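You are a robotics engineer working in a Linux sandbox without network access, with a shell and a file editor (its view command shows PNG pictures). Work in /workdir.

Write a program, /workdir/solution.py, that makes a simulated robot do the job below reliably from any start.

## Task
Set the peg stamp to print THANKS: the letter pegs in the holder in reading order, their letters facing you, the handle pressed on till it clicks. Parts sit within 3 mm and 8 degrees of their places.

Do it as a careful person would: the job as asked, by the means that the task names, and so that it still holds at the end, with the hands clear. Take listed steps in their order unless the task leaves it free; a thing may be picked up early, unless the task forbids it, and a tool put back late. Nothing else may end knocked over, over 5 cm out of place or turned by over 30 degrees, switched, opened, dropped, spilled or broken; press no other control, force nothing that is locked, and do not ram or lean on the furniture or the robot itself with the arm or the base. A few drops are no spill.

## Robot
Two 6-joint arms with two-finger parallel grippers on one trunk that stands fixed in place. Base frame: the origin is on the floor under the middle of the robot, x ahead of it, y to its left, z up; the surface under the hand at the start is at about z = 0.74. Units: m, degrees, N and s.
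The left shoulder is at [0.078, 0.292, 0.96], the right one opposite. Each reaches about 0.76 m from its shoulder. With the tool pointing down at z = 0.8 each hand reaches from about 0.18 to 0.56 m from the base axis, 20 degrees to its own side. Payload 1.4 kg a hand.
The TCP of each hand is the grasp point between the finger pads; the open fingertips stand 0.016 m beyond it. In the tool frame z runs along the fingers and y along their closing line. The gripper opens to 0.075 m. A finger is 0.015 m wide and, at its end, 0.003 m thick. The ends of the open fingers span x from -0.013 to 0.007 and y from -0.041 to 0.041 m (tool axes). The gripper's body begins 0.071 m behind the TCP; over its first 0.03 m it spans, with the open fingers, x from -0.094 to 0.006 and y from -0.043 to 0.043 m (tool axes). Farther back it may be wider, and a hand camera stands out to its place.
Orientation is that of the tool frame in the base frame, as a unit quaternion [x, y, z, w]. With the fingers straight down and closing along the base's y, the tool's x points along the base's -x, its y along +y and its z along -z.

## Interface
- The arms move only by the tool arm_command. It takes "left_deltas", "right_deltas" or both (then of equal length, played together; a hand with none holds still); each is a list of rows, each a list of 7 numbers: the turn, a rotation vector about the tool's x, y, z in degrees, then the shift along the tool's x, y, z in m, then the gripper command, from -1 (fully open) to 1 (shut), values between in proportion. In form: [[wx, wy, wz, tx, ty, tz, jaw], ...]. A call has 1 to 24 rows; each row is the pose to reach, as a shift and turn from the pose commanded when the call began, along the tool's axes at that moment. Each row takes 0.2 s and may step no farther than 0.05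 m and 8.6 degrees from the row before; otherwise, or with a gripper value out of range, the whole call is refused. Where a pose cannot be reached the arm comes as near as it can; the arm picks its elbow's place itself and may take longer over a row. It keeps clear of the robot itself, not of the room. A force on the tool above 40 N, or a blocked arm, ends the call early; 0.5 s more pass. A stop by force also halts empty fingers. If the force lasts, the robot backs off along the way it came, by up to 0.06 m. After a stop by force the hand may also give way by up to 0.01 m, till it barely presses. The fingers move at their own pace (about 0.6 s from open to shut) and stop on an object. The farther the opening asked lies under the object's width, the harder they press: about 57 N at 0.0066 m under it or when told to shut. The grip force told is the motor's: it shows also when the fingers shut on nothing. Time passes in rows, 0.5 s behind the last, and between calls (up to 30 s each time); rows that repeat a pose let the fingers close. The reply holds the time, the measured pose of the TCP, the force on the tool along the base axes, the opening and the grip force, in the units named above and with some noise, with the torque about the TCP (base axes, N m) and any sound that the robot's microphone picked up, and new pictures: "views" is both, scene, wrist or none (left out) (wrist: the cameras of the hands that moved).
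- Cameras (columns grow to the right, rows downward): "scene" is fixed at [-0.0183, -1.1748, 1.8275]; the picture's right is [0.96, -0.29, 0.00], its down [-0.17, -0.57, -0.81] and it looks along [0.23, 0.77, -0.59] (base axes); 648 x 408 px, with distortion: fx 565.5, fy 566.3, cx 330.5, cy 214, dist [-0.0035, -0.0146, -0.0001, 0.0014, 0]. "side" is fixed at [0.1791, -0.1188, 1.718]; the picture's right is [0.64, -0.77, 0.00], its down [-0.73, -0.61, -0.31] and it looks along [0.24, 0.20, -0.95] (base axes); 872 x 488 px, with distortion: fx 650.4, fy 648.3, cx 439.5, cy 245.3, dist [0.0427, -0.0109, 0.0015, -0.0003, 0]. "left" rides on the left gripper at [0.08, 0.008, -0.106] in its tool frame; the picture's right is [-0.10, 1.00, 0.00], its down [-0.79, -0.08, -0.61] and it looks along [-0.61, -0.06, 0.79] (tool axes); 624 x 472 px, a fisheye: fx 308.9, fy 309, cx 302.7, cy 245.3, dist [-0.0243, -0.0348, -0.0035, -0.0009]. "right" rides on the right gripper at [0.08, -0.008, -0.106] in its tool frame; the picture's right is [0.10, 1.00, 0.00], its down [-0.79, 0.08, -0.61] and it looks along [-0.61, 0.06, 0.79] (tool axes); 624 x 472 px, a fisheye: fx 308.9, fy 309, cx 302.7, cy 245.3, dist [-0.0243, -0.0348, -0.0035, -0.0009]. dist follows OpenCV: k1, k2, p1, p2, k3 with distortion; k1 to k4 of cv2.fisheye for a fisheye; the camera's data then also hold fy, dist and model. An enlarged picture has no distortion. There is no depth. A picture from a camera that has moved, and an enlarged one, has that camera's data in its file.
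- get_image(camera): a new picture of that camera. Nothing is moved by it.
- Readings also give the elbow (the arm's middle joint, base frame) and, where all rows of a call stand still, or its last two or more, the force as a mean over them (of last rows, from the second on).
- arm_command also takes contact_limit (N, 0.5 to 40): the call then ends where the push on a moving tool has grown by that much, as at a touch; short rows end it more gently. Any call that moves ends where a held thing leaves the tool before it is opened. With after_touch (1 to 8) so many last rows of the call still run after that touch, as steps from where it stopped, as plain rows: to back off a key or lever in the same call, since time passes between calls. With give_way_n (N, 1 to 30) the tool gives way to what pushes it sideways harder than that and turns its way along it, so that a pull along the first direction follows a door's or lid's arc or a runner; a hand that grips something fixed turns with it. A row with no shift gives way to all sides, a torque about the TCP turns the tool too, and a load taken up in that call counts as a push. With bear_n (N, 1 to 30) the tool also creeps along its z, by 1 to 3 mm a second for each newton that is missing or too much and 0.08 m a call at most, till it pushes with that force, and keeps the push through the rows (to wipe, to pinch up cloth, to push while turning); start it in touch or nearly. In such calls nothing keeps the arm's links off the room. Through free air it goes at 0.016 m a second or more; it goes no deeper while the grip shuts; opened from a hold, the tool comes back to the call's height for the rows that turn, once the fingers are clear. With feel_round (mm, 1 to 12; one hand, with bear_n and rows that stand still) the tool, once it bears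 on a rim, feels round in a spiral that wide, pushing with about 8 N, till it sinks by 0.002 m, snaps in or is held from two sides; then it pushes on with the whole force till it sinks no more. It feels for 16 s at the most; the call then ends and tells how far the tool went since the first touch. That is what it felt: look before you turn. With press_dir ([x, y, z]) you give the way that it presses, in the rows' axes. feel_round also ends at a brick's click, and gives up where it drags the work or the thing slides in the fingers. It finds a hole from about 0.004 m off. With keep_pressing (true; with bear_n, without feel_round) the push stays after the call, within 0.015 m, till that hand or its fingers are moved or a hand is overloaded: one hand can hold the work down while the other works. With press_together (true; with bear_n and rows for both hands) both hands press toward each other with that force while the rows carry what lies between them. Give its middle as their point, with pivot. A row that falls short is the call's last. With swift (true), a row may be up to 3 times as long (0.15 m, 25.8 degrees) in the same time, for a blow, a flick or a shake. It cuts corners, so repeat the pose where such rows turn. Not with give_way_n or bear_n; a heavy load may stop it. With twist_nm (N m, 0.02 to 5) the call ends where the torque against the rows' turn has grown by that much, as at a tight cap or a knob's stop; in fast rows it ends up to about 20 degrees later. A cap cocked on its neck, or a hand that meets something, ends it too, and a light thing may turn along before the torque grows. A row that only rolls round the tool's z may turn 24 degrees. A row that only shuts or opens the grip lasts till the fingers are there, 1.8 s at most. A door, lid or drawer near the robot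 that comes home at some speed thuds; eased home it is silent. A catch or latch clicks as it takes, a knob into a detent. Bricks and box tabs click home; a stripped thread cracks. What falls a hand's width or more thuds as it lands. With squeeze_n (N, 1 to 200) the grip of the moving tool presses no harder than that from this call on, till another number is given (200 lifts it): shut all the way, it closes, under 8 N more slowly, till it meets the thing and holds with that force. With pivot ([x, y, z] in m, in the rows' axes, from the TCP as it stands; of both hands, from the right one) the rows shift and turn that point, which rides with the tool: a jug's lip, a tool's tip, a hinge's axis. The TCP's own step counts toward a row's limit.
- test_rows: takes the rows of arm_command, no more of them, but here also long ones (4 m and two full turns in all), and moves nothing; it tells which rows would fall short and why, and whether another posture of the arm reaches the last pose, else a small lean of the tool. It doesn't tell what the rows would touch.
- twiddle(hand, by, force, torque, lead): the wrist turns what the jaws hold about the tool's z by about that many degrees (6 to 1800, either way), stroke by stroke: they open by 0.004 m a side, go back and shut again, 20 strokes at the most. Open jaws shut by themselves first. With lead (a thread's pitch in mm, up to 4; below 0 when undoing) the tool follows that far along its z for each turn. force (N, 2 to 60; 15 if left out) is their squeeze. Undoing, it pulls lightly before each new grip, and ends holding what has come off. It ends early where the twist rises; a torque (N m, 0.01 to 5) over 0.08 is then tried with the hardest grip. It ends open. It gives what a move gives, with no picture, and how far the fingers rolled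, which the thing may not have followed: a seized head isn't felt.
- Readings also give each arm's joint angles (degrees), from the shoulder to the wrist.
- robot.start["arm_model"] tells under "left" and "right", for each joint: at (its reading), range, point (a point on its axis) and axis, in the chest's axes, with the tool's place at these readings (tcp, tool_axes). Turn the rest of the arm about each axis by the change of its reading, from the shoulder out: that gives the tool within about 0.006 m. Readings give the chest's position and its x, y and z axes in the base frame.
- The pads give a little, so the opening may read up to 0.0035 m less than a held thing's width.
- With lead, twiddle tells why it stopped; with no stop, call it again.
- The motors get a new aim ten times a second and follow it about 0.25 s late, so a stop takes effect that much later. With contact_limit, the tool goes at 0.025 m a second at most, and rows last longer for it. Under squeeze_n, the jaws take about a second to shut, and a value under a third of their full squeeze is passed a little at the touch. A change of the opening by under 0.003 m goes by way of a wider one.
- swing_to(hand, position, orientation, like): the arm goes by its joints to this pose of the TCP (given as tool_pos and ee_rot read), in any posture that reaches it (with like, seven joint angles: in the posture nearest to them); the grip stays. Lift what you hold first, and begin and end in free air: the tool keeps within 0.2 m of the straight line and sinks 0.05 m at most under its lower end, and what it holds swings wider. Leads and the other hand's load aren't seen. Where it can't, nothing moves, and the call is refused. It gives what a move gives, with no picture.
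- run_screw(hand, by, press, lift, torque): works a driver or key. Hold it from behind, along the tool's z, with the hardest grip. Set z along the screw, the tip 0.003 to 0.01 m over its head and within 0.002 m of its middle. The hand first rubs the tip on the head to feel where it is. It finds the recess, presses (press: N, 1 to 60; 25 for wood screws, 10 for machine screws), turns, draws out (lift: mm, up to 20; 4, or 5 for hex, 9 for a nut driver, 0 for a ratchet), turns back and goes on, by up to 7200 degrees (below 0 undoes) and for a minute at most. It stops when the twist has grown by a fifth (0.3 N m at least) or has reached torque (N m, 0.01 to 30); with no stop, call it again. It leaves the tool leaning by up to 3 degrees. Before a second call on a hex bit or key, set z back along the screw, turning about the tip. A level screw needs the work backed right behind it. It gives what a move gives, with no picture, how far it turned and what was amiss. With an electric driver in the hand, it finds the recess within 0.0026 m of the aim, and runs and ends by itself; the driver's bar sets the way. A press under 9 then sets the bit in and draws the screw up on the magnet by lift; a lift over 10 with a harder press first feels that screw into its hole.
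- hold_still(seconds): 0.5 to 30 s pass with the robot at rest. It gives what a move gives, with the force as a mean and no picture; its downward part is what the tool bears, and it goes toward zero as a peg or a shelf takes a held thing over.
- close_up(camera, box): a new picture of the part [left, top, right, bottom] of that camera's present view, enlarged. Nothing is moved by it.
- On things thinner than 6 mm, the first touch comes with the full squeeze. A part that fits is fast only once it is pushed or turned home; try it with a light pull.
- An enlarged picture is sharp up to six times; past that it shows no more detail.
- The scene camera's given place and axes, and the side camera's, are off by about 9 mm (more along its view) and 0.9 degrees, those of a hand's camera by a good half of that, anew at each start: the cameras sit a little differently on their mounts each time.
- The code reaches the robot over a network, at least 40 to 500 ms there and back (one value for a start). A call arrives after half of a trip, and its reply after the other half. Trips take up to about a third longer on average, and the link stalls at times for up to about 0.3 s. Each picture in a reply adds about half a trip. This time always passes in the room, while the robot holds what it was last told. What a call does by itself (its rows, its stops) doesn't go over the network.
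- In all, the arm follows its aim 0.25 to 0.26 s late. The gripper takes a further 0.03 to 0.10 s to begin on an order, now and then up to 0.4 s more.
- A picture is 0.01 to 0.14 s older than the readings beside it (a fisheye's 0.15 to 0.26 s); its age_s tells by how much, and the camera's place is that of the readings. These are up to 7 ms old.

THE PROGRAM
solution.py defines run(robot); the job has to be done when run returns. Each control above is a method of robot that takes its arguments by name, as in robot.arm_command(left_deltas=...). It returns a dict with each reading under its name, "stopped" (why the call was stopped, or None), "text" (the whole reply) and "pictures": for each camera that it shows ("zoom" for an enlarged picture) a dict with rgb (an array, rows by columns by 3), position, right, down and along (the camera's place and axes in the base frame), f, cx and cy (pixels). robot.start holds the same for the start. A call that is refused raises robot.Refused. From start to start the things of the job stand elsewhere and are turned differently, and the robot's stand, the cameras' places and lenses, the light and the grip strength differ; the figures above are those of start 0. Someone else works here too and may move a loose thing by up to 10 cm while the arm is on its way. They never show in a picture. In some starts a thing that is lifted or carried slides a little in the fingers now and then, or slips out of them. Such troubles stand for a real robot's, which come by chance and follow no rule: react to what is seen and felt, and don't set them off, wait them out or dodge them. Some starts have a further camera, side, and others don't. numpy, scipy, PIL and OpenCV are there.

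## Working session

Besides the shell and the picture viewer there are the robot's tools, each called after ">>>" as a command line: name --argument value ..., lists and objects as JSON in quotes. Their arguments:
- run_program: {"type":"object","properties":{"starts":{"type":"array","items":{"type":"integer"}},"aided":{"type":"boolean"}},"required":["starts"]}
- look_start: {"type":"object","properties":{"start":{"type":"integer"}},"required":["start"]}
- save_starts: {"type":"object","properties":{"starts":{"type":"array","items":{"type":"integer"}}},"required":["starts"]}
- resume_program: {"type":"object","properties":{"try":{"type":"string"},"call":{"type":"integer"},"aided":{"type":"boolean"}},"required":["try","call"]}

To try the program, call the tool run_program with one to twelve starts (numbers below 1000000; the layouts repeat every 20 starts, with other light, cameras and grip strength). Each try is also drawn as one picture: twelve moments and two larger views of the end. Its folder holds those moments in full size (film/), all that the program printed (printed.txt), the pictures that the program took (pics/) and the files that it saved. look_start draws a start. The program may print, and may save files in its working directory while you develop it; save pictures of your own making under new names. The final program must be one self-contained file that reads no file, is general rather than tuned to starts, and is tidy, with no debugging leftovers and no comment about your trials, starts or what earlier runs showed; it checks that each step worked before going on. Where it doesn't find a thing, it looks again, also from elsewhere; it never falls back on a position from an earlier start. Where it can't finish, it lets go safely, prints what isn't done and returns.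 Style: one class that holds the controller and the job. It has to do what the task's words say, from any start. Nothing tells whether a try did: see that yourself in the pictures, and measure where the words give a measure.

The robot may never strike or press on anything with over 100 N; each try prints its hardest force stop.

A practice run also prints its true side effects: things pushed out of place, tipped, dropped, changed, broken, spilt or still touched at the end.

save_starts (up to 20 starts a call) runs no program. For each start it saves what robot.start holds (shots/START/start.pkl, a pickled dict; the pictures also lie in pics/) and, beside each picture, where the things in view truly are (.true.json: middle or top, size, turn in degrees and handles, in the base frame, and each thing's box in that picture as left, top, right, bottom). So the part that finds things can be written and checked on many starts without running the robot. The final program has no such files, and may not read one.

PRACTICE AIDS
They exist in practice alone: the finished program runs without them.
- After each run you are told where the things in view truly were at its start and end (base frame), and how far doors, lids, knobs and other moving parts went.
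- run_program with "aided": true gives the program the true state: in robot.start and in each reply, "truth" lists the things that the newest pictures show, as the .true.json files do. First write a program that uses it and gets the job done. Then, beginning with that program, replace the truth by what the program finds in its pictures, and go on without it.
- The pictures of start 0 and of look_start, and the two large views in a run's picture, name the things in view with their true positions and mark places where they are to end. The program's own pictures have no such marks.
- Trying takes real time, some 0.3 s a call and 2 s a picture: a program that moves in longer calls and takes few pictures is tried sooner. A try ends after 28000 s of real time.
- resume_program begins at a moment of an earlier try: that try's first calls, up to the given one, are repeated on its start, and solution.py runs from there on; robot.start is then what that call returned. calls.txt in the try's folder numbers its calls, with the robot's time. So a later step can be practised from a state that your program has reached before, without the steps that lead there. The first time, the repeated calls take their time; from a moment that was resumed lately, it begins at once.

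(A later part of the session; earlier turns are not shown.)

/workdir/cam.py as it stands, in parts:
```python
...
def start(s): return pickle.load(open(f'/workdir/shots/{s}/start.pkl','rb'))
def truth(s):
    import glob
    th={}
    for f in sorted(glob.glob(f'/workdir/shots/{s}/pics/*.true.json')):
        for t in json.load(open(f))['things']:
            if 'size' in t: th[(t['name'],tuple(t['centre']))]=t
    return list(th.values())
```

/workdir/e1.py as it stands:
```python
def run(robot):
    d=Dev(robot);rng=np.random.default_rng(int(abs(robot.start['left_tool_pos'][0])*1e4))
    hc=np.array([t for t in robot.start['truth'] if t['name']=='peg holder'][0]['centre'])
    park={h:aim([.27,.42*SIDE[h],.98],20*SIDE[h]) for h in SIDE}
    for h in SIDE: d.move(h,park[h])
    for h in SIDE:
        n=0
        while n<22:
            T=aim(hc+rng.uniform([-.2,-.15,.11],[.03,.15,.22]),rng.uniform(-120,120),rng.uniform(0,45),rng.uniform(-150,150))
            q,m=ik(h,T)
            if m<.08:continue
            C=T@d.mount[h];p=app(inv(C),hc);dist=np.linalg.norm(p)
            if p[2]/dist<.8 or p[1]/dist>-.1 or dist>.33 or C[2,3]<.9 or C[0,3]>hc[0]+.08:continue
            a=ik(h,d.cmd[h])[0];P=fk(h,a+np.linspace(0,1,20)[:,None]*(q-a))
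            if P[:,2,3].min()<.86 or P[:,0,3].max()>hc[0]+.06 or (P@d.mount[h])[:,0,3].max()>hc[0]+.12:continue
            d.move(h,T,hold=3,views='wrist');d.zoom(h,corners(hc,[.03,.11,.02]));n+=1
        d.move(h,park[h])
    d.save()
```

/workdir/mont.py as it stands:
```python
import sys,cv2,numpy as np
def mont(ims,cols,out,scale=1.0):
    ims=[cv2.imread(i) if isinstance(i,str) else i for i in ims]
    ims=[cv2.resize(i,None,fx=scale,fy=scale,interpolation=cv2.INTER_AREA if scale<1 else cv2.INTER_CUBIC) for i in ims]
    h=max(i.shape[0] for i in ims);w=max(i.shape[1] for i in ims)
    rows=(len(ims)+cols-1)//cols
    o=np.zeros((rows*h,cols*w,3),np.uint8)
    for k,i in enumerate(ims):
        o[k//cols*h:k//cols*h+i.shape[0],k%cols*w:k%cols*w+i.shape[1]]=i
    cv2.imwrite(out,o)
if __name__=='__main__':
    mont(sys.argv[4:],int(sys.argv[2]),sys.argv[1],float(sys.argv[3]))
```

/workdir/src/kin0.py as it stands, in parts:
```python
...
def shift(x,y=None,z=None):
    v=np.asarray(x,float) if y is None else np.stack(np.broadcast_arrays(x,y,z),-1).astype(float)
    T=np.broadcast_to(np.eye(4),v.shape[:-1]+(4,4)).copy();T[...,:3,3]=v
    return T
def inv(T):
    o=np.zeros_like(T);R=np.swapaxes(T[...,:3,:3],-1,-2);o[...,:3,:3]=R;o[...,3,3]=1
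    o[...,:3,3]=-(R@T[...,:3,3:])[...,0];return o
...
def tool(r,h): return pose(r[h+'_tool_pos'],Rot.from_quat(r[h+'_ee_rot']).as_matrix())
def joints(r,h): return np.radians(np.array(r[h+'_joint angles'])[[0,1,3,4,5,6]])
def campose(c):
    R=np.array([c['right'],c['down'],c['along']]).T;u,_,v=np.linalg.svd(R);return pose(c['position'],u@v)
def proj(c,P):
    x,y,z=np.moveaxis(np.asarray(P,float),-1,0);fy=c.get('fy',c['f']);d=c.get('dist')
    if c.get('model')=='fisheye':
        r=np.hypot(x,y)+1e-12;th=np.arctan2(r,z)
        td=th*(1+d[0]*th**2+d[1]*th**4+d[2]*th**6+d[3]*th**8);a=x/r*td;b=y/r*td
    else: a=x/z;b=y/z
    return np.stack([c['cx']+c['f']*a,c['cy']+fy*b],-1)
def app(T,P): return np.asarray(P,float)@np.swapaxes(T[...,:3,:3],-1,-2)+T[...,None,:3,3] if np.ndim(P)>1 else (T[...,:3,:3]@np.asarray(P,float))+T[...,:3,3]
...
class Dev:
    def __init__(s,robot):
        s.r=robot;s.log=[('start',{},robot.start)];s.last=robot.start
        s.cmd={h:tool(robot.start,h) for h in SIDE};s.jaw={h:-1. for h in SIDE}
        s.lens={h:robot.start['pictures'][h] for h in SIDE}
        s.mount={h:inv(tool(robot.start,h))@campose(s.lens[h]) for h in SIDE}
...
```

View /workdir/v/a.png

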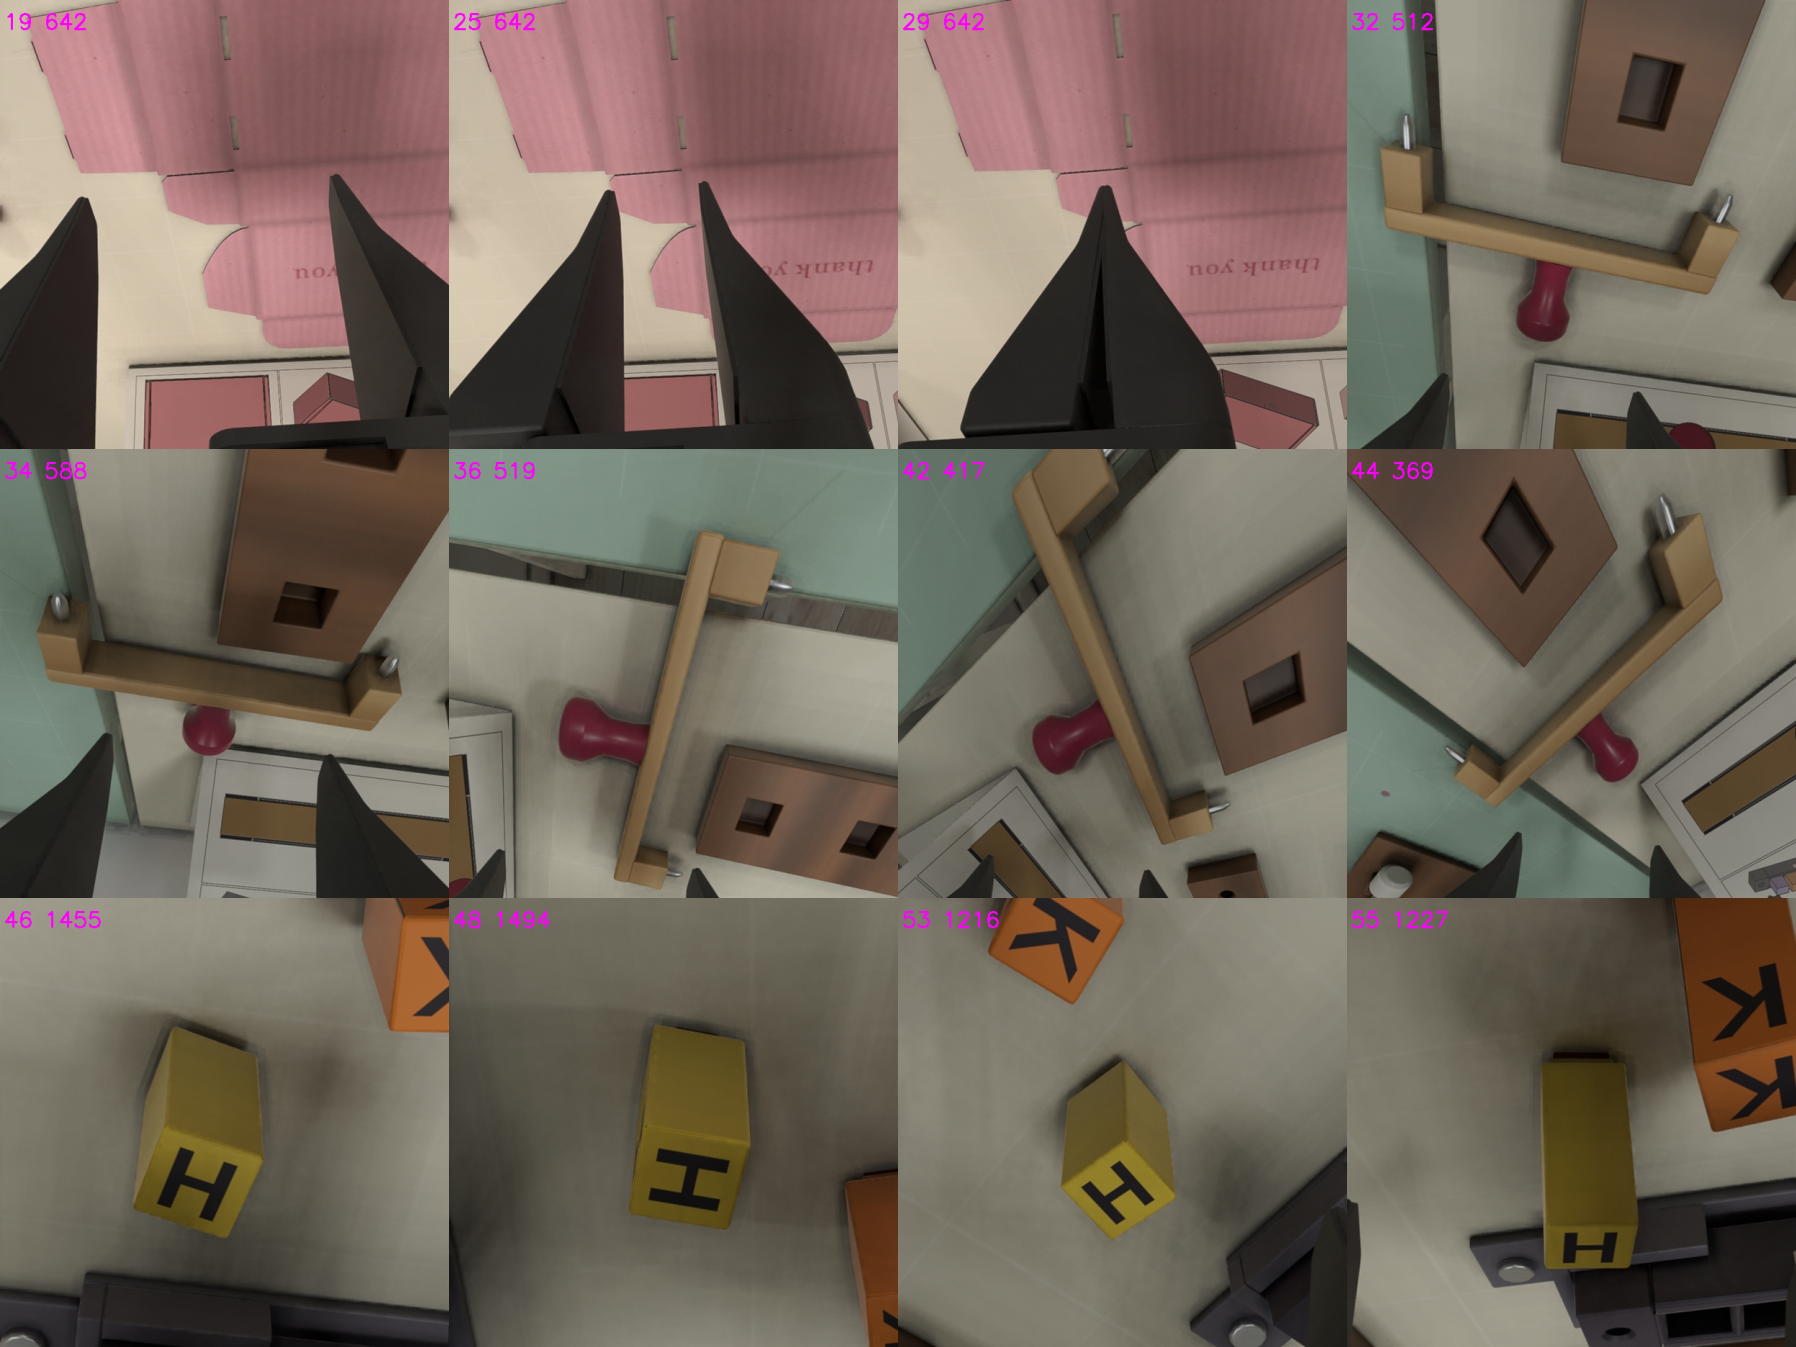

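```bash
cd /workdir; cat > col.py <<'E'
import sys;sys.path.insert(0,'src')
from kin0 import *
import json
from cam import start
W=np.zeros((2,900,900,3),np.uint8)+255
for s in range(20):
  st=start(s)
  for c in ('left','right'):
    im=st['pictures'][c]['rgb'].astype(np.float32);th=json.load(open(f'shots/{s}/pics/000_{c}.true.json'))['things']
    hc=[t for t in th if t['name']=='peg holder']
    if not hc:continue
    P=np.array(hc[0]['centre'])+np.random.uniform([-.15,-.2,-.018],[.15,.3,-.018],(2000,3));uv=proj(st['pictures'][c],app(inv(campose(st['pictures'][c])),P)).astype(int)
    ok=(uv>=0).all(1)&(uv<[624,472]).all(1);px=im[uv[ok,1],uv[ok,0]];px=px[px.sum(1)>np.percentile(px.sum(1),50)];wh=np.median(px,0)
    if c=='left':print(s,wh,np.log(wh/wh[1]).round(2))
    for t in th:
        a,b,e,f=t['box'];p=im[max(0,b):f,max(0,a):e].reshape(-1,3)
        if t['name'] not in('letter peg','stamp handle','peg holder','letter rack','handle rest','pink postal box right outer wall') or len(p)==0:continue
        q=p[np.random.choice(len(p),min(len(p),1500))];l=np.log((q+4)/(wh+4));u=l[:,0]-l[:,1];v=l[:,2]-l[:,1]
        k=0 if t['name']=='letter peg' else 1
        W[k,np.clip(300-v*200,0,899).astype(int),np.clip(350+u*250,0,899).astype(int)]=q[:,::-1]
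for k in (0,1):
  for g in np.arange(-2,2.1,.5):
    cv2.line(W[k],(int(350+g*250),0),(int(350+g*250),899),(200,200,200));cv2.putText(W[k],str(g),(int(350+g*250),12),0,.45,(255,0,0))
    cv2.line(W[k],(0,int(300-g*200)),(899,int(300-g*200)),(200,200,200));cv2.putText(W[k],str(g),(0,int(300-g*200)),0,.45,(255,0,0))
cv2.imwrite('v/a.png',np.hstack(W)[:750])
E
python3 col.py | tr '\n' ';'
```

```text
0 [251. 237. 204.] [ 0.06  0.   -0.15];Traceback (most recent call last):
  File "/workdir/col.py", line 16, in <module>
    a,b,e,f=t['box'];p=im[max(0,b):f,max(0,a):e].reshape(-1,3)
            ~^^^^^^^
KeyError: 'box'
```

View /workdir/v/a.png

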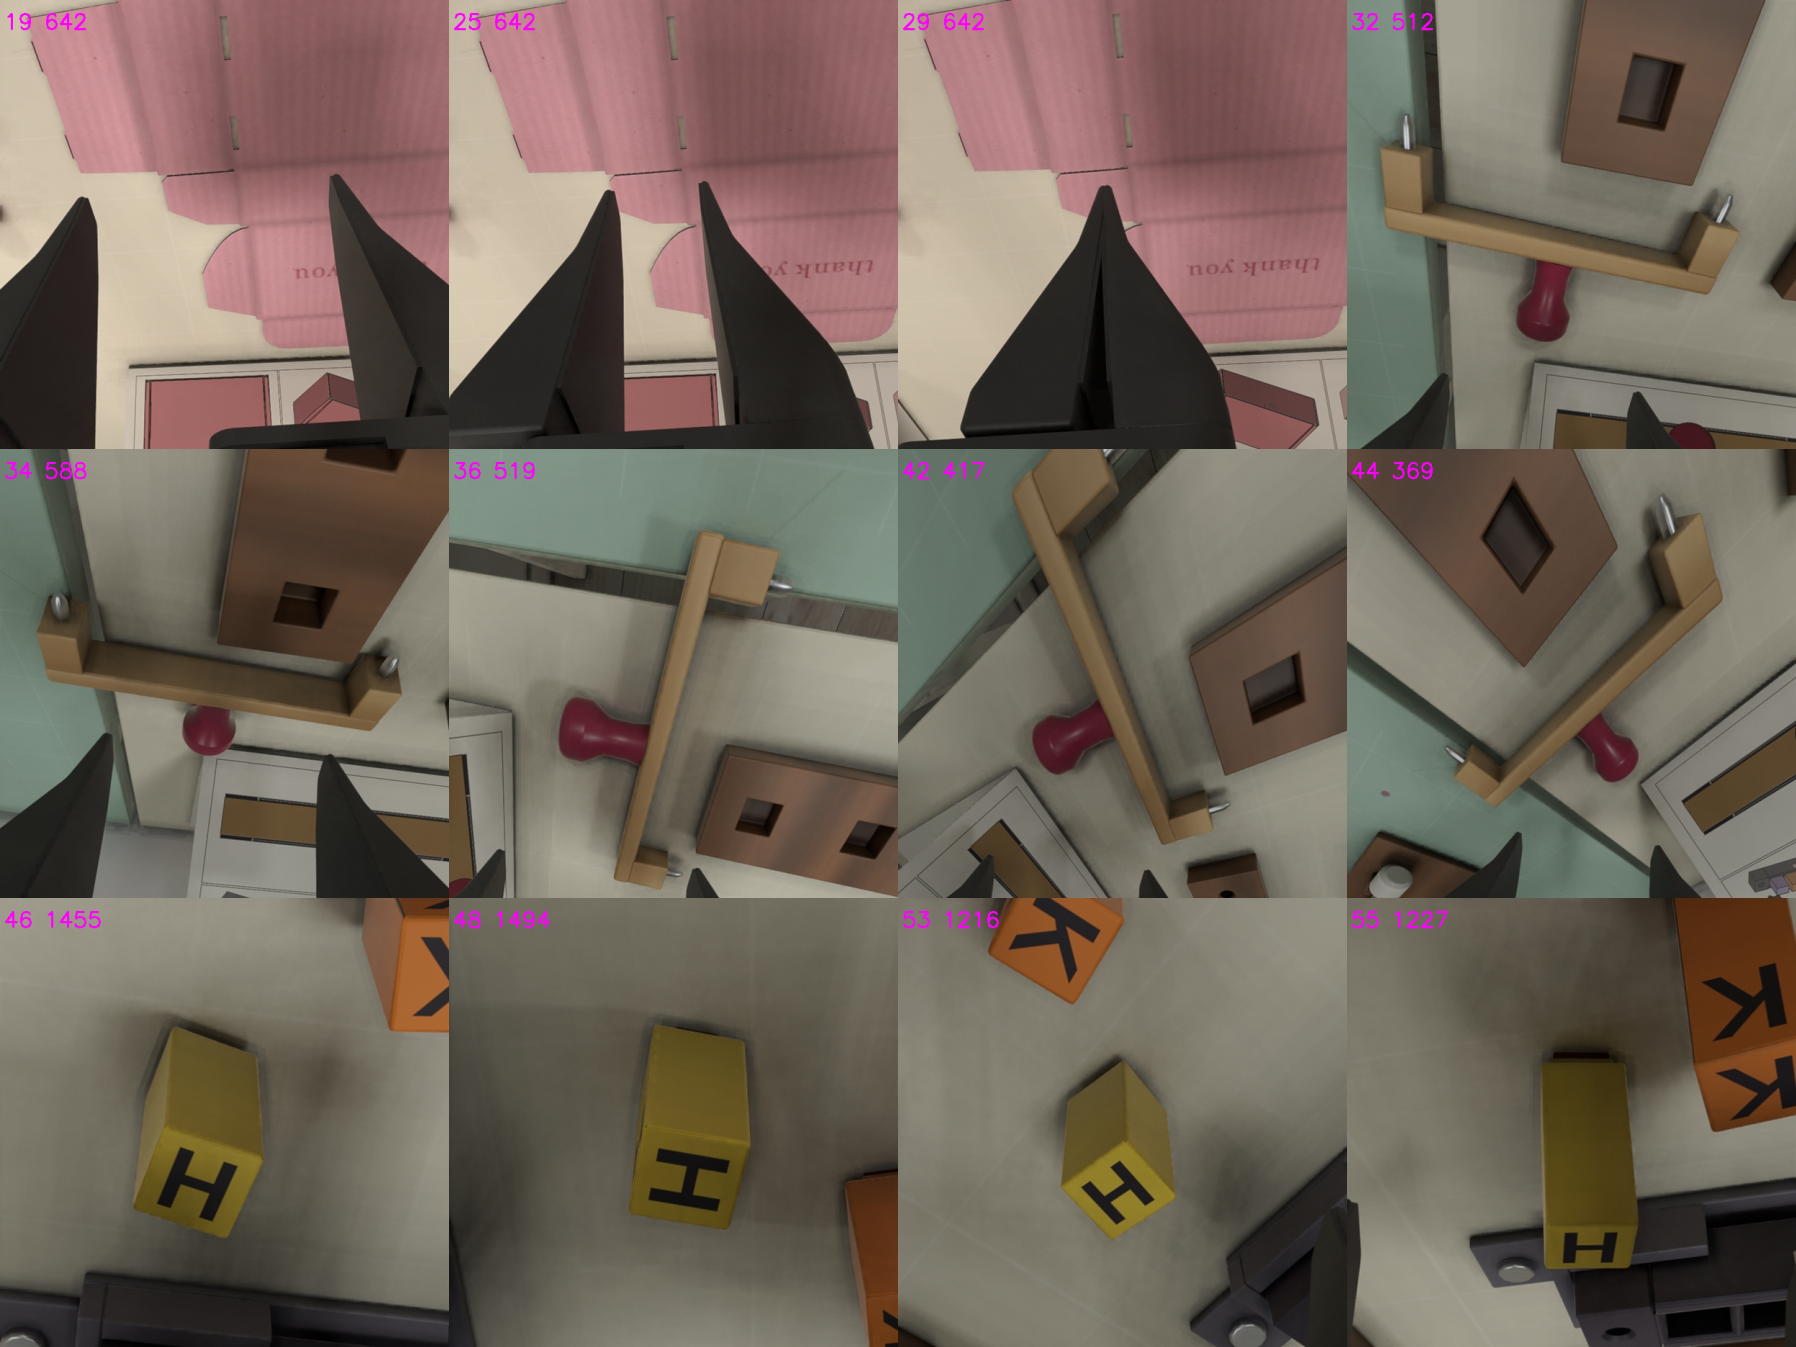

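```bash
cd /workdir; sed -i "s/        a,b,e,f=t\['box'\]/        if 'box' not in t:continue\n        a,b,e,f=t['box']/" col.py; python3 col.py | tr '\n' ';' && python3 mont.py v/b.png 1 .75 v/a.png
```

```text
0 [250. 236. 203.] [ 0.06  0.   -0.15];1 [218. 199. 171.] [ 0.09  0.   -0.15];2 [204. 187. 163.] [ 0.09  0.   -0.14];3 [196. 188. 164.] [ 0.04  0.   -0.14];4 [206. 195. 170.] [ 0.05  0.   -0.14];5 [255. 255. 243.] [ 0.    0.   -0.05];6 [183.  171.  151.5] [ 0.07  0.   -0.12];7 [254. 241. 210.] [ 0.05  0.   -0.14];8 [230. 227. 198.] [ 0.01  0.   -0.14];9 [207. 194. 172.] [ 0.06  0.   -0.12];10 [234. 224. 189.] [ 0.04  0.   -0.17];11 [203. 193. 164.] [ 0.05  0.   -0.16];12 [234. 215. 185.] [ 0.08  0.   -0.15];13 [180. 175. 150.] [ 0.03  0.   -0.15];14 [210. 197. 172.] [ 0.06  0.   -0.14];15 [239. 220. 190.] [ 0.08  0.   -0.15];16 [255. 249. 215.] [ 0.02  0.   -0.15];17 [200. 184. 162.] [ 0.08  0.   -0.13];18 [222. 230. 220.] [-0.04  0.   -0.04];19 [212. 198. 166.] [ 0.07  0.   -0.18];
```

View /workdir/v/b.png

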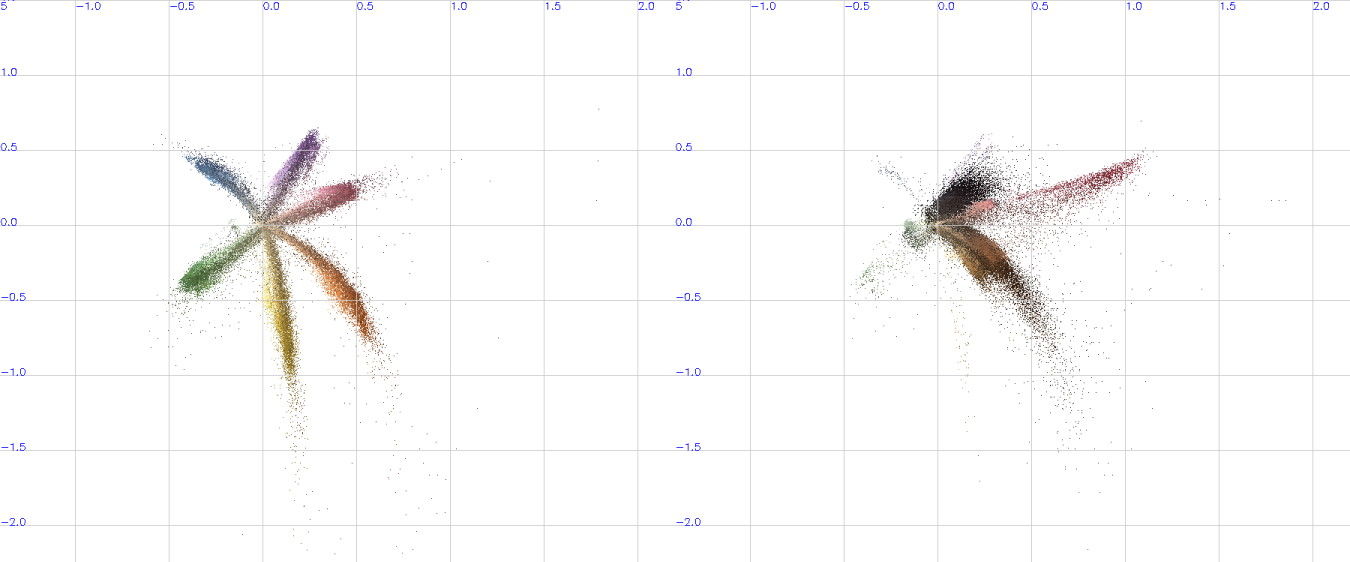

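```bash
cd /workdir; cat > src/vis0.py <<'E'
from scipy.spatial import ConvexHull
from scipy.special import expit
MM=1e-3
def unit(v): return v/(np.linalg.norm(v,axis=-1,keepdims=True)+1e-12)
def screw(x):
    x=np.asarray(x,float);T=shift(x[...,3:]);T[...,:3,:3]=Rot.from_rotvec(x[...,:3].reshape(-1,3)).as_matrix().reshape(x.shape[:-1]+(3,3));return T
def unscrew(T): return np.concatenate([Rot.from_matrix(T[...,:3,:3].reshape(-1,3,3)).as_rotvec().reshape(T.shape[:-2]+(3,)),T[...,:3,3]],-1)
def block(xs,ys,zs): return np.array([[x,y,z] for x in xs for y in ys for z in zs],float)
def turned(x,y,profile,n=16):
    a=np.arange(n)*2*np.pi/n
    return np.array([[x+r*np.cos(t),y+r*np.sin(t),z] for z,r in profile for t in a])
def inside(planes,P,grow=0.):
    return ((P@planes[...,:3].transpose(0,2,1)+planes[:,None,:,3]).max(-1)<grow).any(0)
def pad(planes):
    k=max(map(len,planes));return np.array([np.r_[p,np.repeat(p[-1:],k-len(p),0)] for p in planes])
def make_shape(pieces,marks=(),step=2.5,counts=None):
    """pieces: (corners in mm, edge radius); marks: (polyline in mm, face normal)"""
    planes=[];rows=[];cnt=[]
    for V,r in pieces:
        H=ConvexHull(V);E=H.equations;planes.append(E[np.unique(E.round(5),axis=0,return_index=True)[1]]*[1,1,1,MM])
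        for i,(tri,nb) in enumerate(zip(H.simplices,H.neighbors)):
            for k in range(3):
                n1,n2=E[i,:3],E[nb[k],:3]
                if nb[k]>i and n1@n2<.99999:
                    a,b=V[np.delete(tri,k)];n=max(1,round(np.linalg.norm(b-a)/step))
                    rows+=[np.r_[(a+(b-a)*(j+.5)/n)*MM,unit(b-a),n1,n2,r*MM,np.linalg.norm(b-a)/n/step] for j in range(n)]
    planes=pad(planes);rows=np.array(rows)
    rows=rows[~inside(planes,rows[:,:3]+.1*MM*(rows[:,6:9]-.3*rows[:,9:12]))&~inside(planes,rows[:,:3]+.1*MM*(rows[:,9:12]-.3*rows[:,6:9]))]
    for line,n1 in marks:
        for a,b in zip(line[:-1],line[1:]):
            n=max(1,round(np.linalg.norm(b-a)/step));rows=np.r_[rows,[np.r_[(a+(b-a)*(j+.5)/n)*MM,unit(b-a),n1,n1,0,np.linalg.norm(b-a)/n/step] for j in range(n)]]
    return dict(planes=planes,edges=rows,corners=[V*MM for V,_ in pieces])
def moved(planes,T):
    return planes@inv(T)
def blocked(planes,P,eye,far=1.,grow=0.):
    """Whether the way from eye to P (continued to far times its length) meets a piece."""
    h=(planes[...,:3]@eye+planes[...,3]-grow)[:,None];d=(P-eye)@planes[...,:3].transpose(0,2,1)
    t=-h/np.where(np.abs(d)<1e-12,1e-12,d);back=d<=-1e-12
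    a=np.where(back,t,0).max(-1);b=np.where(back,far,t).min(-1)
    return (a<np.minimum(b,far)).any(0)
def seen_edges(shape,T,hide=None,grow=1.5*MM):
    """T: shape in camera frame. Returns points, tangents, outward, rim flag, weight"""
    eye=inv(T)[:3,3];E=shape['edges'];v=unit(eye-E[:,:3])
    f1,f2=(E[:,6:9]*v).sum(1),(E[:,9:12]*v).sum(1);c=(E[:,6:9]*E[:,9:12]).sum(1)
    rim=f1*f2<0;keep=rim|((np.minimum(f1,f2)>.15)&((c<.5)|(c>.99999)))
    E,v,c,rim=E[keep],v[keep],c[keep],rim[keep];mid=E[:,6:9]+E[:,9:12];out=unit(np.cross(E[:,3:6],v));out*=np.where((out*mid).sum(1)<0,-1,1)[:,None]
    P=E[:,:3]+E[:,12:13]*(np.where(rim[:,None],out,unit(mid))-mid/(1+c[:,None]))
    keep=~blocked(shape['planes'],E[:,:3]+.1*MM*unit(mid),eye)
    if hide is not None: keep&=~blocked(hide,app(T,P),np.zeros(3),grow=grow)
    outer=rim&~blocked(shape['planes'],E[:,:3]+1.*MM*out,eye,far=9.)
    return P[keep],E[keep,3:6],out[keep],outer[keep],E[keep,13]
def sample(im,uv):
    m=uv.reshape(-1,uv.shape[-2],2).astype(np.float32)
    return cv2.remap(im,m[...,0],m[...,1],cv2.INTER_LINEAR,borderMode=cv2.BORDER_REPLICATE).reshape(uv.shape[:-1]+im.shape[2:])
def framed(c,uv,m=2):
    h,w=c['rgb'].shape[:2];return (uv[...,0]>m)&(uv[...,0]<w-1-m)&(uv[...,1]>m)&(uv[...,1]<h-1-m)
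COLOURS=dict(T=(27,13,.24,.72,-1.6,1),H=(-80,10,.33,3,-1.8,1),A=(-137,22,.28,3,-1.8,1),N=(130,22,.25,3,-1.8,1),K=(-46,12,.45,3,-1.1,1),S=(62,13,.33,3,-1.5,1),
  knob=(18,16,.6,3,-3,0),wood=(-54,13,.2,.65,-1.2,1),brown=(-35,17,.22,.9,-2.2,-.4),holder=(55,40,.08,.42,-3,-.55),dark=(0,999,-1,.3,-4,-.85),table=(0,999,-1,.12,-.8,1))
def chroma(c):
    if 'hue' not in c:
        l=np.log((cv2.GaussianBlur(c['rgb'].astype(np.float32),(0,0),.7)+6)/(np.float32(c['white'])+6));u=l[...,0]-l[...,1];v=l[...,2]-l[...,1]
        c['hue'],c['sat'],c['light']=np.degrees(np.arctan2(v,u)),np.hypot(u,v),l.max(-1)
        c['img']=np.sqrt(cv2.GaussianBlur(c['rgb'].astype(np.float32),(0,0),.6)/np.float32(c['white'])+.03)
    return c['hue'],c['sat'],c['light']
def likeness(c,names):
    if ('like',names) not in c:
        hue,sat,light=chroma(c);p=0
        for n in names.split():
            h,tol,s0,s1,l0,l1=COLOURS[n]
            p=np.maximum(p,expit((tol-np.abs((hue-h+180)%360-180))/2.5)*expit((sat-s0)/.025)*expit((s1-sat)/.03)*expit((light-l0)/.08)*expit((l1-light)/.08))
        c['like',names]=p.astype(np.float32)
    return c['like',names]
def match(c,shape,T,colour,reach,hide=None,inner=True):
    """For each visible edge point the offset along its normal to the picture's edge."""
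    P,t,out,outer,w=seen_edges(shape,T,hide)
    if not inner: P,t,out,w,outer=P[outer],t[outer],out[outer],w[outer],outer[outer]
    if len(P)<6:return None
    X=app(T,P);uv=proj(c,X);tan=unit(proj(c,app(T,P+1e-4*t))-uv);n=tan[:,::-1]*[1,-1]
    n*=np.where(((proj(c,app(T,P+1e-4*out))-uv)*n).sum(1)<0,-1,1)[:,None]
    k=framed(c,uv,4)&(X[:,2]>.02);P,X,uv,tan,n,outer,w=P[k],X[k],uv[k],tan[k],n[k],outer[k],w[k]
    if len(P)<6:return None
    R=int(np.ceil(reach))+4;s=np.arange(-R,R+1.);line=uv[:,None]+s[:,None]*n[:,None]
    like=sample(likeness(c,colour),line);prof=sum(sample(c['img'],line+j*tan[:,None]) for j in(-1.2,0,1.2))/3
    g=np.linalg.norm(prof[:,2:]-prof[:,:-2],axis=-1)[:,1:-1]
    fall=(like[:,:-6]+like[:,1:-5]-like[:,5:-1]-like[:,6:])/2
    peak=(g[:,1:-1]>=g[:,:-2])&(g[:,1:-1]>g[:,2:]);G=g[:,1:-1];s=s[3:-3]
    q=np.minimum(G/.12,1+G)*peak*np.where(outer[:,None],(.2 if inner else .03)+np.clip(fall,0,1),.5)
    j=(q*np.exp(-.5*(s/(.6*reach))**2)).argmax(1);i=np.arange(len(j))
    a,b,e=g[i,j],g[i,j+1],g[i,j+2];off=s[j]+np.clip(.5*(a-e)/np.minimum(a-2*b+e,-1e-9),-.5,.5)
    return dict(P=P,uv=uv,n=n,off=off,q=np.minimum(q[i,j],1),w=w,outer=outer)
def slopes(c,T,P,n):
    """d(pixel along n)/d(screw of the shape in its own frame)"""
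    X=app(T,P);u=proj(c,X);g=np.stack([((proj(c,X+1e-6*T[:3,k])-u)*n).sum(1)/1e-6 for k in range(3)],1)
    return np.c_[np.cross(P,g),g]
def fit_edges(c,shape,T,colour,prior,reaches=(8,5,3,2,2),hide=None,T0=None):
    """prior: 6x6 information about T0 (shape frame)."""
    T0=T if T0 is None else T0;scale=c['f']/np.linalg.norm(T[:3,3])
    for reach in reaches:
        px=max(2.,reach*MM*scale);m=match(c,shape,T,colour,px,hide,inner=reach<1.6)
        if m is None:return None
        J=slopes(c,T,m['P'],m['n']);x=np.zeros(6);x0=unscrew(inv(T0)@T);sig=max(.5,.12*MM*scale)
        for it in range(6):
            r=m['off']-J@x;k=max(sig,px*.5*.6**it);w=m['q']*m['w']/(1+(r/k)**2)**2/max(sig,.2*px)**2*.25
            H=J.T@(J*w[:,None]);x=np.linalg.solve(H+prior,J.T@(w*m['off'])-prior@x0)
        T=T@screw(x)
    r=m['off']-J@x;good=(np.abs(r)<2*sig)&(m['q']>.15);o=m['outer']
    return dict(T=T,info=H,score=(good*m['w']*o).sum()/max((m['w']*o).sum(),1e-9),count=(good*m['w']).sum(),m=m,r=r,good=good,scale=scale)
def slide(c,shape,T,colour,reach,hide=None):
    """Turn the view so that the outline lies best on the colour; reach in radians."""
    P,t,out,outer,w=seen_edges(shape,T,hide);P,out,w=P[outer],out[outer],w[outer]
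    if len(P)<6:return T
    like=likeness(c,colour);mid=unit(app(T,P).mean(0));a=unit(np.cross(mid,[0,1,0]));b=np.cross(mid,a);dist=np.linalg.norm(app(T,P).mean(0))
    k=np.linspace(0,len(P)-1,min(len(P),120)).astype(int);P,out,w=P[k],out[k],w[k]
    for r,d in((reach,max(2.5*MM,reach*dist/8)),(reach/6,1.5*MM)):
        g=np.linspace(-r,r,21);W=(g[:,None,None]*a+g[None,:,None]*b).reshape(-1,3);Ts=screw(np.c_[W,0*W])@T
        ui,uo=proj(c,app(Ts,P-d*out)),proj(c,app(Ts,P+d*out))
        sc=((sample(like,ui)-sample(like,uo))*framed(c,ui)*w).sum(1)/w.sum()-.05*(W**2).sum(1)/reach**2;T=Ts[sc.argmax()]
    return T
def rect(a,b,axis,at):
    p=np.array([[a[0],b[0]],[a[1],b[0]],[a[1],b[1]],[a[0],b[1]],[a[0],b[0]]],float);return np.insert(p,axis,at,axis=1)
def ring(x,y,z,r):
    a=np.linspace(0,2*np.pi,17);return np.c_[x+r*np.cos(a),y+r*np.sin(a),z+0*a]
def sigmas(turn,way): return np.diag(1/np.r_[np.radians(np.ones(3)*turn),np.ones(3)*way*MM]**2)
def draw(im,c,shape,T,col=(255,0,255),hide=None,k=1):
    P=seen_edges(shape,T,hide)[0]
    for u in proj(c,app(T,P)):
        if np.abs(u).max()<5000:cv2.circle(im,tuple((((u+.5)*k-.5)*16).astype(int)),12,col,-1,cv2.LINE_AA,4)
E
cat > models.py <<'E'
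exec(open('src/kin0.py').read());exec(open('src/vis0.py').read())
HP=dict(w=13.,L=79.,top=28.,cw=19.,cl=85.,wall=5.,ch=16.,sy=45.,base=3.,tw=11.,tl=106.,th=3.,ly=25.,lz0=18.,lz1=26.,hr=3.,hy=70.,r=.6)
def holder(p=HP,step=2.5):
    g=lambda k:p[k];r=g('r')
    P=[(block([-g('w'),g('w')],[-g('L'),g('L')],[8,g('top')]),r),(block([-g('cw'),g('cw')],[-g('cl'),g('cl')],[0,g('base')]),r)]
    for s in(-1,1):
        P.append((block([-g('cw'),g('cw')],[s*(g('cl')-g('wall')),s*g('cl')],[0,g('ch')]),r));P.append((block([-g('tw'),g('tw')],[s*g('cl'),s*g('tl')],[0,g('th')]),r))
        for t in(-1,1):P.append((block([t*(g('cw')-g('wall')),t*g('cw')],[s*g('sy'),s*g('cl')],[0,g('ch')]),r))
    M=[(rect([-g('ly'),g('ly')],[g('lz0'),g('lz1')],0,-g('w')-.2),[-1,0,0])]
    return make_shape(P,M,step)
RACK=make_shape([(block([-80,80],[-28,28],[0,20]),.8)],step=4)
REST=make_shape([(block([-88,88],[-22,22],[0,18]),.8)],step=4)
PP=dict(w=8.,top=21.,sh=-17.,fw=5.5,r=.6)
def peg(p=PP,step=1.5):
    w=p['w'];return make_shape([(block([-w,w],[-w,w],[p['sh'],p['top']]),p['r'])],step=step)
FV=np.array([[7,0,16],[-5,0,16],[7,1.6,16],[-5,1.6,16],[7,6,-12],[-30,6,-12],[7,0,-12],[-30,0,-12]],float)
def fingers(open_,mount):
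    P=[FV,np.array([[7,0,-12],[-30,0,-12],[7,6,-12],[-30,6,-12],[7,28,-55],[-72,28,-55],[7,0,-55],[-72,0,-55]],float)]
    pcs=[((V+[0,open_*500,0])*[1,s,1],0) for V in P for s in(-1,1)]+[(block([-96,8],[-68,68],[-95,-55]),0)]
    return moved(pad([ConvexHull(V*MM).equations for V,_ in pcs]),inv(mount))
def white(c,C,hc):
    g=np.mgrid[-.15:.15:25j,-.2:.25:25j].reshape(2,-1).T;uv=proj(c,app(inv(C),np.c_[g+hc[:2],np.full(len(g),.74)]));uv=uv[framed(c,uv)].astype(int)
    px=c['rgb'][uv[:,1],uv[:,0]].astype(float);return np.median(px[px.sum(1)>=np.median(px.sum(1))],0)
E
cat > t1.py <<'E'
exec(open('models.py').read())
from mont import mont
from cam import truth
H=holder();out={};ims=[]
for s in (5,9,17):
    L=pickle.load(open(f'runs/006_start{s}/log.pkl','rb'));hc=np.array([t for t in truth(s) if t['name']=='peg holder'][0]['centre']);hc[2]=.74
    for i,(n,k,r) in enumerate(L):
        if n!='close_up':continue
        h=k['camera'];rr=L[i-1][2];z=r['pictures']['zoom'];f=rr['pictures'][h];res=[]
        C=campose(f);hide=fingers(.075,inv(tool(rr,h))@C);f['white']=z['white']=white(f,C,hc)
        t=time.time();T=slide(f,H,inv(C)@shift(hc),'holder',.12,hide)
        a=fit_edges(f,H,T,'holder',sigmas(6,30),(8,5,3,2,1.5,1),hide)
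        if a is None:print(s,i,'none');continue
        b=fit_edges(z,H,a['T'],'holder',sigmas(6,30),(2,1.5,1,.7),hide)
        if b is None:print(s,i,'none');continue
        d=unscrew(inv(a['T'])@b['T']);e=unscrew(inv(C)@shift(hc)@inv(b['T']))
        out[s,i]=dict(h=h,T=b['T'],info=b['info'],score=b['score'],hide=hide,z=z,f=f,r={k:v for k,v in rr.items() if k!='pictures'},hc=hc,qprev=joints(L[i-2][2] if L[i-2][0]!='close_up' else L[i-3][2],h))
        if s==5 and i<40 or b['score']<.6:print(s,i,h,'%.2f %.2f %d'%(a['score'],b['score'],b['count']),np.degrees(d[:3]).round(1),(d[3:]*1e3).round(1),'err',np.degrees(e[:3]).round(1),(e[3:]*1e3).round(1),'%.2f'%(time.time()-t))
        if (s,i) in((5,35),(5,66)) or b['score']<.5:
            im=z['rgb'][...,::-1].copy();draw(im,z,H,b['T'],hide=hide);ims.append(im)
pickle.dump(out,open('v/fits.pkl','wb'));mont(ims[:6],3,'v/a.png')
E
python3 t1.py
```

```text
bash:  1442 Killed                     python3 t1.py
```

```bash
cd /workdir; cat >> models.py <<'E'
def bare(c): return {k:v for k,v in c.items() if isinstance(k,str) and k not in('hue','sat','light','img')}
E
sed -i 's/z=z,f=f,r=/z=bare(z),f=bare(f),r=/; s/h=k\[.camera.\];rr=L\[i-1\]\[2\];z=r\[.pictures.\]\[.zoom.\];f=rr\[.pictures.\]\[h\]/h=k["camera"];rr=L[i-1][2];z=dict(r["pictures"]["zoom"]);f=dict(rr["pictures"][h])/' t1.py; python3 t1.py
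```

```text
5 4 left 0.91 0.90 332 [0.2 0.2 0.2] [0.  2.6 3.1] err [ 0.4 -1.9  0.1] [-1.8  3.6  4.5] 0.36
5 6 left 0.87 0.87 397 [ 0.5 -0.   0.3] [0.1 0.1 1.6] err [ 1.9 -3.4  0.3] [9.9 7.4 7.4] 0.36
5 8 left 0.92 0.83 469 [-0.8  0.6 -0.4] [-0.2 -0.   1.6] err [ 2.3 -3.   1.3] [ 5.2  8.3 10.3] 0.35
5 10 left 0.91 0.91 500 [0.1 0.1 0.1] [-0.2  0.5  0.9] err [ 2.4 -2.6  1. ] [ 2.9 10.2  8. ] 0.36
5 13 left 0.89 0.93 332 [ 0.5 -0.   0. ] [-0.2  1.   2.8] err [-0.9 -2.2  0.1] [-3.7  0.8  8.5] 0.32
5 15 left 0.91 0.85 462 [-0.3  0.8 -0.2] [-0.4 -0.8  0.7] err [ 0.3 -3.6  1.1] [3.6 0.7 8.6] 0.35
5 18 left 0.89 0.89 492 [0.  0.3 0. ] [-0.1  0.4  0.7] err [ 1.8 -0.6  2.4] [-1.6  8.1 10. ] 0.33
5 20 left 0.91 0.86 462 [0.1 0.4 0.1] [0.1 0.2 1. ] err [ 1.5 -2.7  1. ] [3.1 5.7 7.2] 0.35
5 22 left 0.92 0.81 437 [-0.2  0.6 -0.2] [-1.4  0.3  1.7] err [ 1.2 -0.1  3. ] [-4.9 13.6 10.7] 0.33
5 24 left 0.90 0.91 452 [-0.1  0.4 -0.1] [-0.6 -0.1  1.3] err [ 1.3 -1.1  2.6] [ 0.6  7.  11.5] 0.32
5 26 left 0.89 0.85 457 [-0.2  0.6 -0. ] [ 0.3 -0.   0.3] err [ 1.9 -2.6  0.6] [4.7 7.2 5.7] 0.36
5 29 left 0.91 0.85 482 [0.1 1.2 0. ] [-0.6  0.3 -0.3] err [1.1 0.1 1.5] [-3.3  9.3 10.5] 0.32
5 31 left 0.87 0.86 387 [ 0.2 -0.1  0.1] [0.1 0.3 0.6] err [ 1.9 -1.9  0.4] [3.3 7.1 7. ] 0.29
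5 33 left 0.86 0.86 506 [-0.1  0.4  0. ] [ 0.2 -0.2  0.6] err [ 1.  -2.5  0.1] [3.7 2.4 3.4] 0.31
5 35 left 0.88 0.83 373 [ 0.3 -2.7  0.3] [-0.1  0.6  2.1] err [ 1.4 -1.8  1.2] [-0.3  3.9  4.2] 0.36
5 37 left 0.92 0.84 487 [0.3 0.3 0.1] [-0.3  0.3  1.6] err [ 2.5 -3.2  1.9] [ 6.  14.  10.5] 0.38
5 99 right 0.91 0.23 178 [-0.3  2.5  0. ] [-1.1  0.1  0.7] err [ 4.8 -4.1  1.3] [12.9 -7.9 -9.7] 0.36
9 30 left 0.68 0.58 277 [-1.5  0.2 -0.4] [-0.2  1.   2.6] err [ 0.2 -0.6 -2. ] [ 1.7  2.5 16.4] 0.55
```

```bash
cd /workdir; cat > bundle.py <<'E'
exec(open('models.py').read())
from scipy.spatial import cKDTree
def bundle(obs,make,p,colour,fixed=(),iters=3,prior=None,reach=(1.5,1,.7),psig=2.):
    keys=[k for k in p if k not in fixed]
    for it in range(iters):
        S=make(p);Sp=[make({**p,k:p[k]+.01}) for k in keys];A=np.eye(len(keys))/psig**2;b=np.zeros(len(keys));res=[];sc=[]
        for o in obs:
            z=dict(o['z']);pr=sigmas(6,30) if prior is None else prior
            f=fit_edges(z,S,o['T'],o.get('colour',colour),pr,reach,o['hide'],T0=o.get('T0'))
            if f is None:continue
            o['T']=T=f['T'];m=match(z,S,T,o.get('colour',colour),max(2,.7e-3*f['scale']),o['hide']);o['info']=f['info'];o['score']=f['score'];sc.append(f['score'])
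            if f['score']<.5:continue
            J=slopes(z,T,m['P'],m['n']);K=[]
            for Q in Sp:
                P=seen_edges(Q,T)[0];d,i=cKDTree(P).query(m['P']);K.append(((proj(z,app(T,P[i]))-m['uv'])*m['n']).sum(1)/.01*(d<5e-5))
            K=np.array(K).T;w=m['q']*m['w']/(1+(m['off']/1.)**2)**2;res.append(np.median(np.abs(m['off'])))
            JJ=J.T@(J*w[:,None])+pr;JK=J.T@(K*w[:,None]);x0=np.zeros(6) if 'T0' not in o else unscrew(inv(o['T0'])@T)
            A+=K.T@(K*w[:,None])-JK.T@np.linalg.solve(JJ,JK);b+=K.T@(w*m['off'])-JK.T@np.linalg.solve(JJ,J.T@(w*m['off'])-pr@x0)
        d=np.linalg.solve(A,b)*1.3
        for k,x in zip(keys,d):p[k]+=x
        print(np.mean(res).round(3),np.mean(sc).round(3),{k:round(float(v),2) for k,v in p.items()})
    return p
if __name__=='__main__':
    out=pickle.load(open('v/fits.pkl','rb'));obs=list(out.values())[::3]
    bundle(obs,holder,dict(HP),'holder',fixed=('L','top','hr','hy'),iters=6)
E
python3 bundle.py
```

```text
0.337 0.837 {'w': 13.12, 'L': 79.0, 'top': 28.0, 'cw': 18.99, 'cl': 84.87, 'wall': 5.07, 'ch': 16.14, 'sy': 44.99, 'base': 3.57, 'tw': 11.18, 'tl': 105.97, 'th': 3.26, 'ly': 25.12, 'lz0': 17.78, 'lz1': 25.92, 'hr': 3.0, 'hy': 70.0, 'r': 0.78}
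0.226 0.831 {'w': 13.21, 'L': 79.0, 'top': 28.0, 'cw': 18.99, 'cl': 84.82, 'wall': 5.15, 'ch': 16.23, 'sy': 44.96, 'base': 3.62, 'tw': 11.48, 'tl': 106.0, 'th': 3.47, 'ly': 25.19, 'lz0': 17.29, 'lz1': 26.03, 'hr': 3.0, 'hy': 70.0, 'r': 0.93}
0.215 0.838 {'w': 13.27, 'L': 79.0, 'top': 28.0, 'cw': 19.0, 'cl': 84.79, 'wall': 5.24, 'ch': 16.28, 'sy': 44.92, 'base': 3.66, 'tw': 11.93, 'tl': 106.11, 'th': 3.77, 'ly': 25.18, 'lz0': 17.44, 'lz1': 26.1, 'hr': 3.0, 'hy': 70.0, 'r': 1.03}
0.191 0.901 {'w': 13.3, 'L': 79.0, 'top': 28.0, 'cw': 19.01, 'cl': 84.77, 'wall': 5.3, 'ch': 16.28, 'sy': 44.9, 'base': 3.68, 'tw': 12.04, 'tl': 106.42, 'th': 3.86, 'ly': 25.17, 'lz0': 17.49, 'lz1': 26.15, 'hr': 3.0, 'hy': 70.0, 'r': 1.09}
0.181 0.933 {'w': 13.31, 'L': 79.0, 'top': 28.0, 'cw': 19.01, 'cl': 84.76, 'wall': 5.33, 'ch': 16.28, 'sy': 44.9, 'base': 3.69, 'tw': 12.04, 'tl': 106.67, 'th': 3.88, 'ly': 25.17, 'lz0': 17.51, 'lz1': 26.17, 'hr': 3.0, 'hy': 70.0, 'r': 1.11}
0.177 0.949 {'w': 13.31, 'L': 79.0, 'top': 28.0, 'cw': 19.02, 'cl': 84.76, 'wall': 5.35, 'ch': 16.27, 'sy': 44.89, 'base': 3.7, 'tw': 12.04, 'tl': 106.72, 'th': 3.87, 'ly': 25.17, 'lz0': 17.51, 'lz1': 26.17, 'hr': 3.0, 'hy': 70.0, 'r': 1.13}
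```

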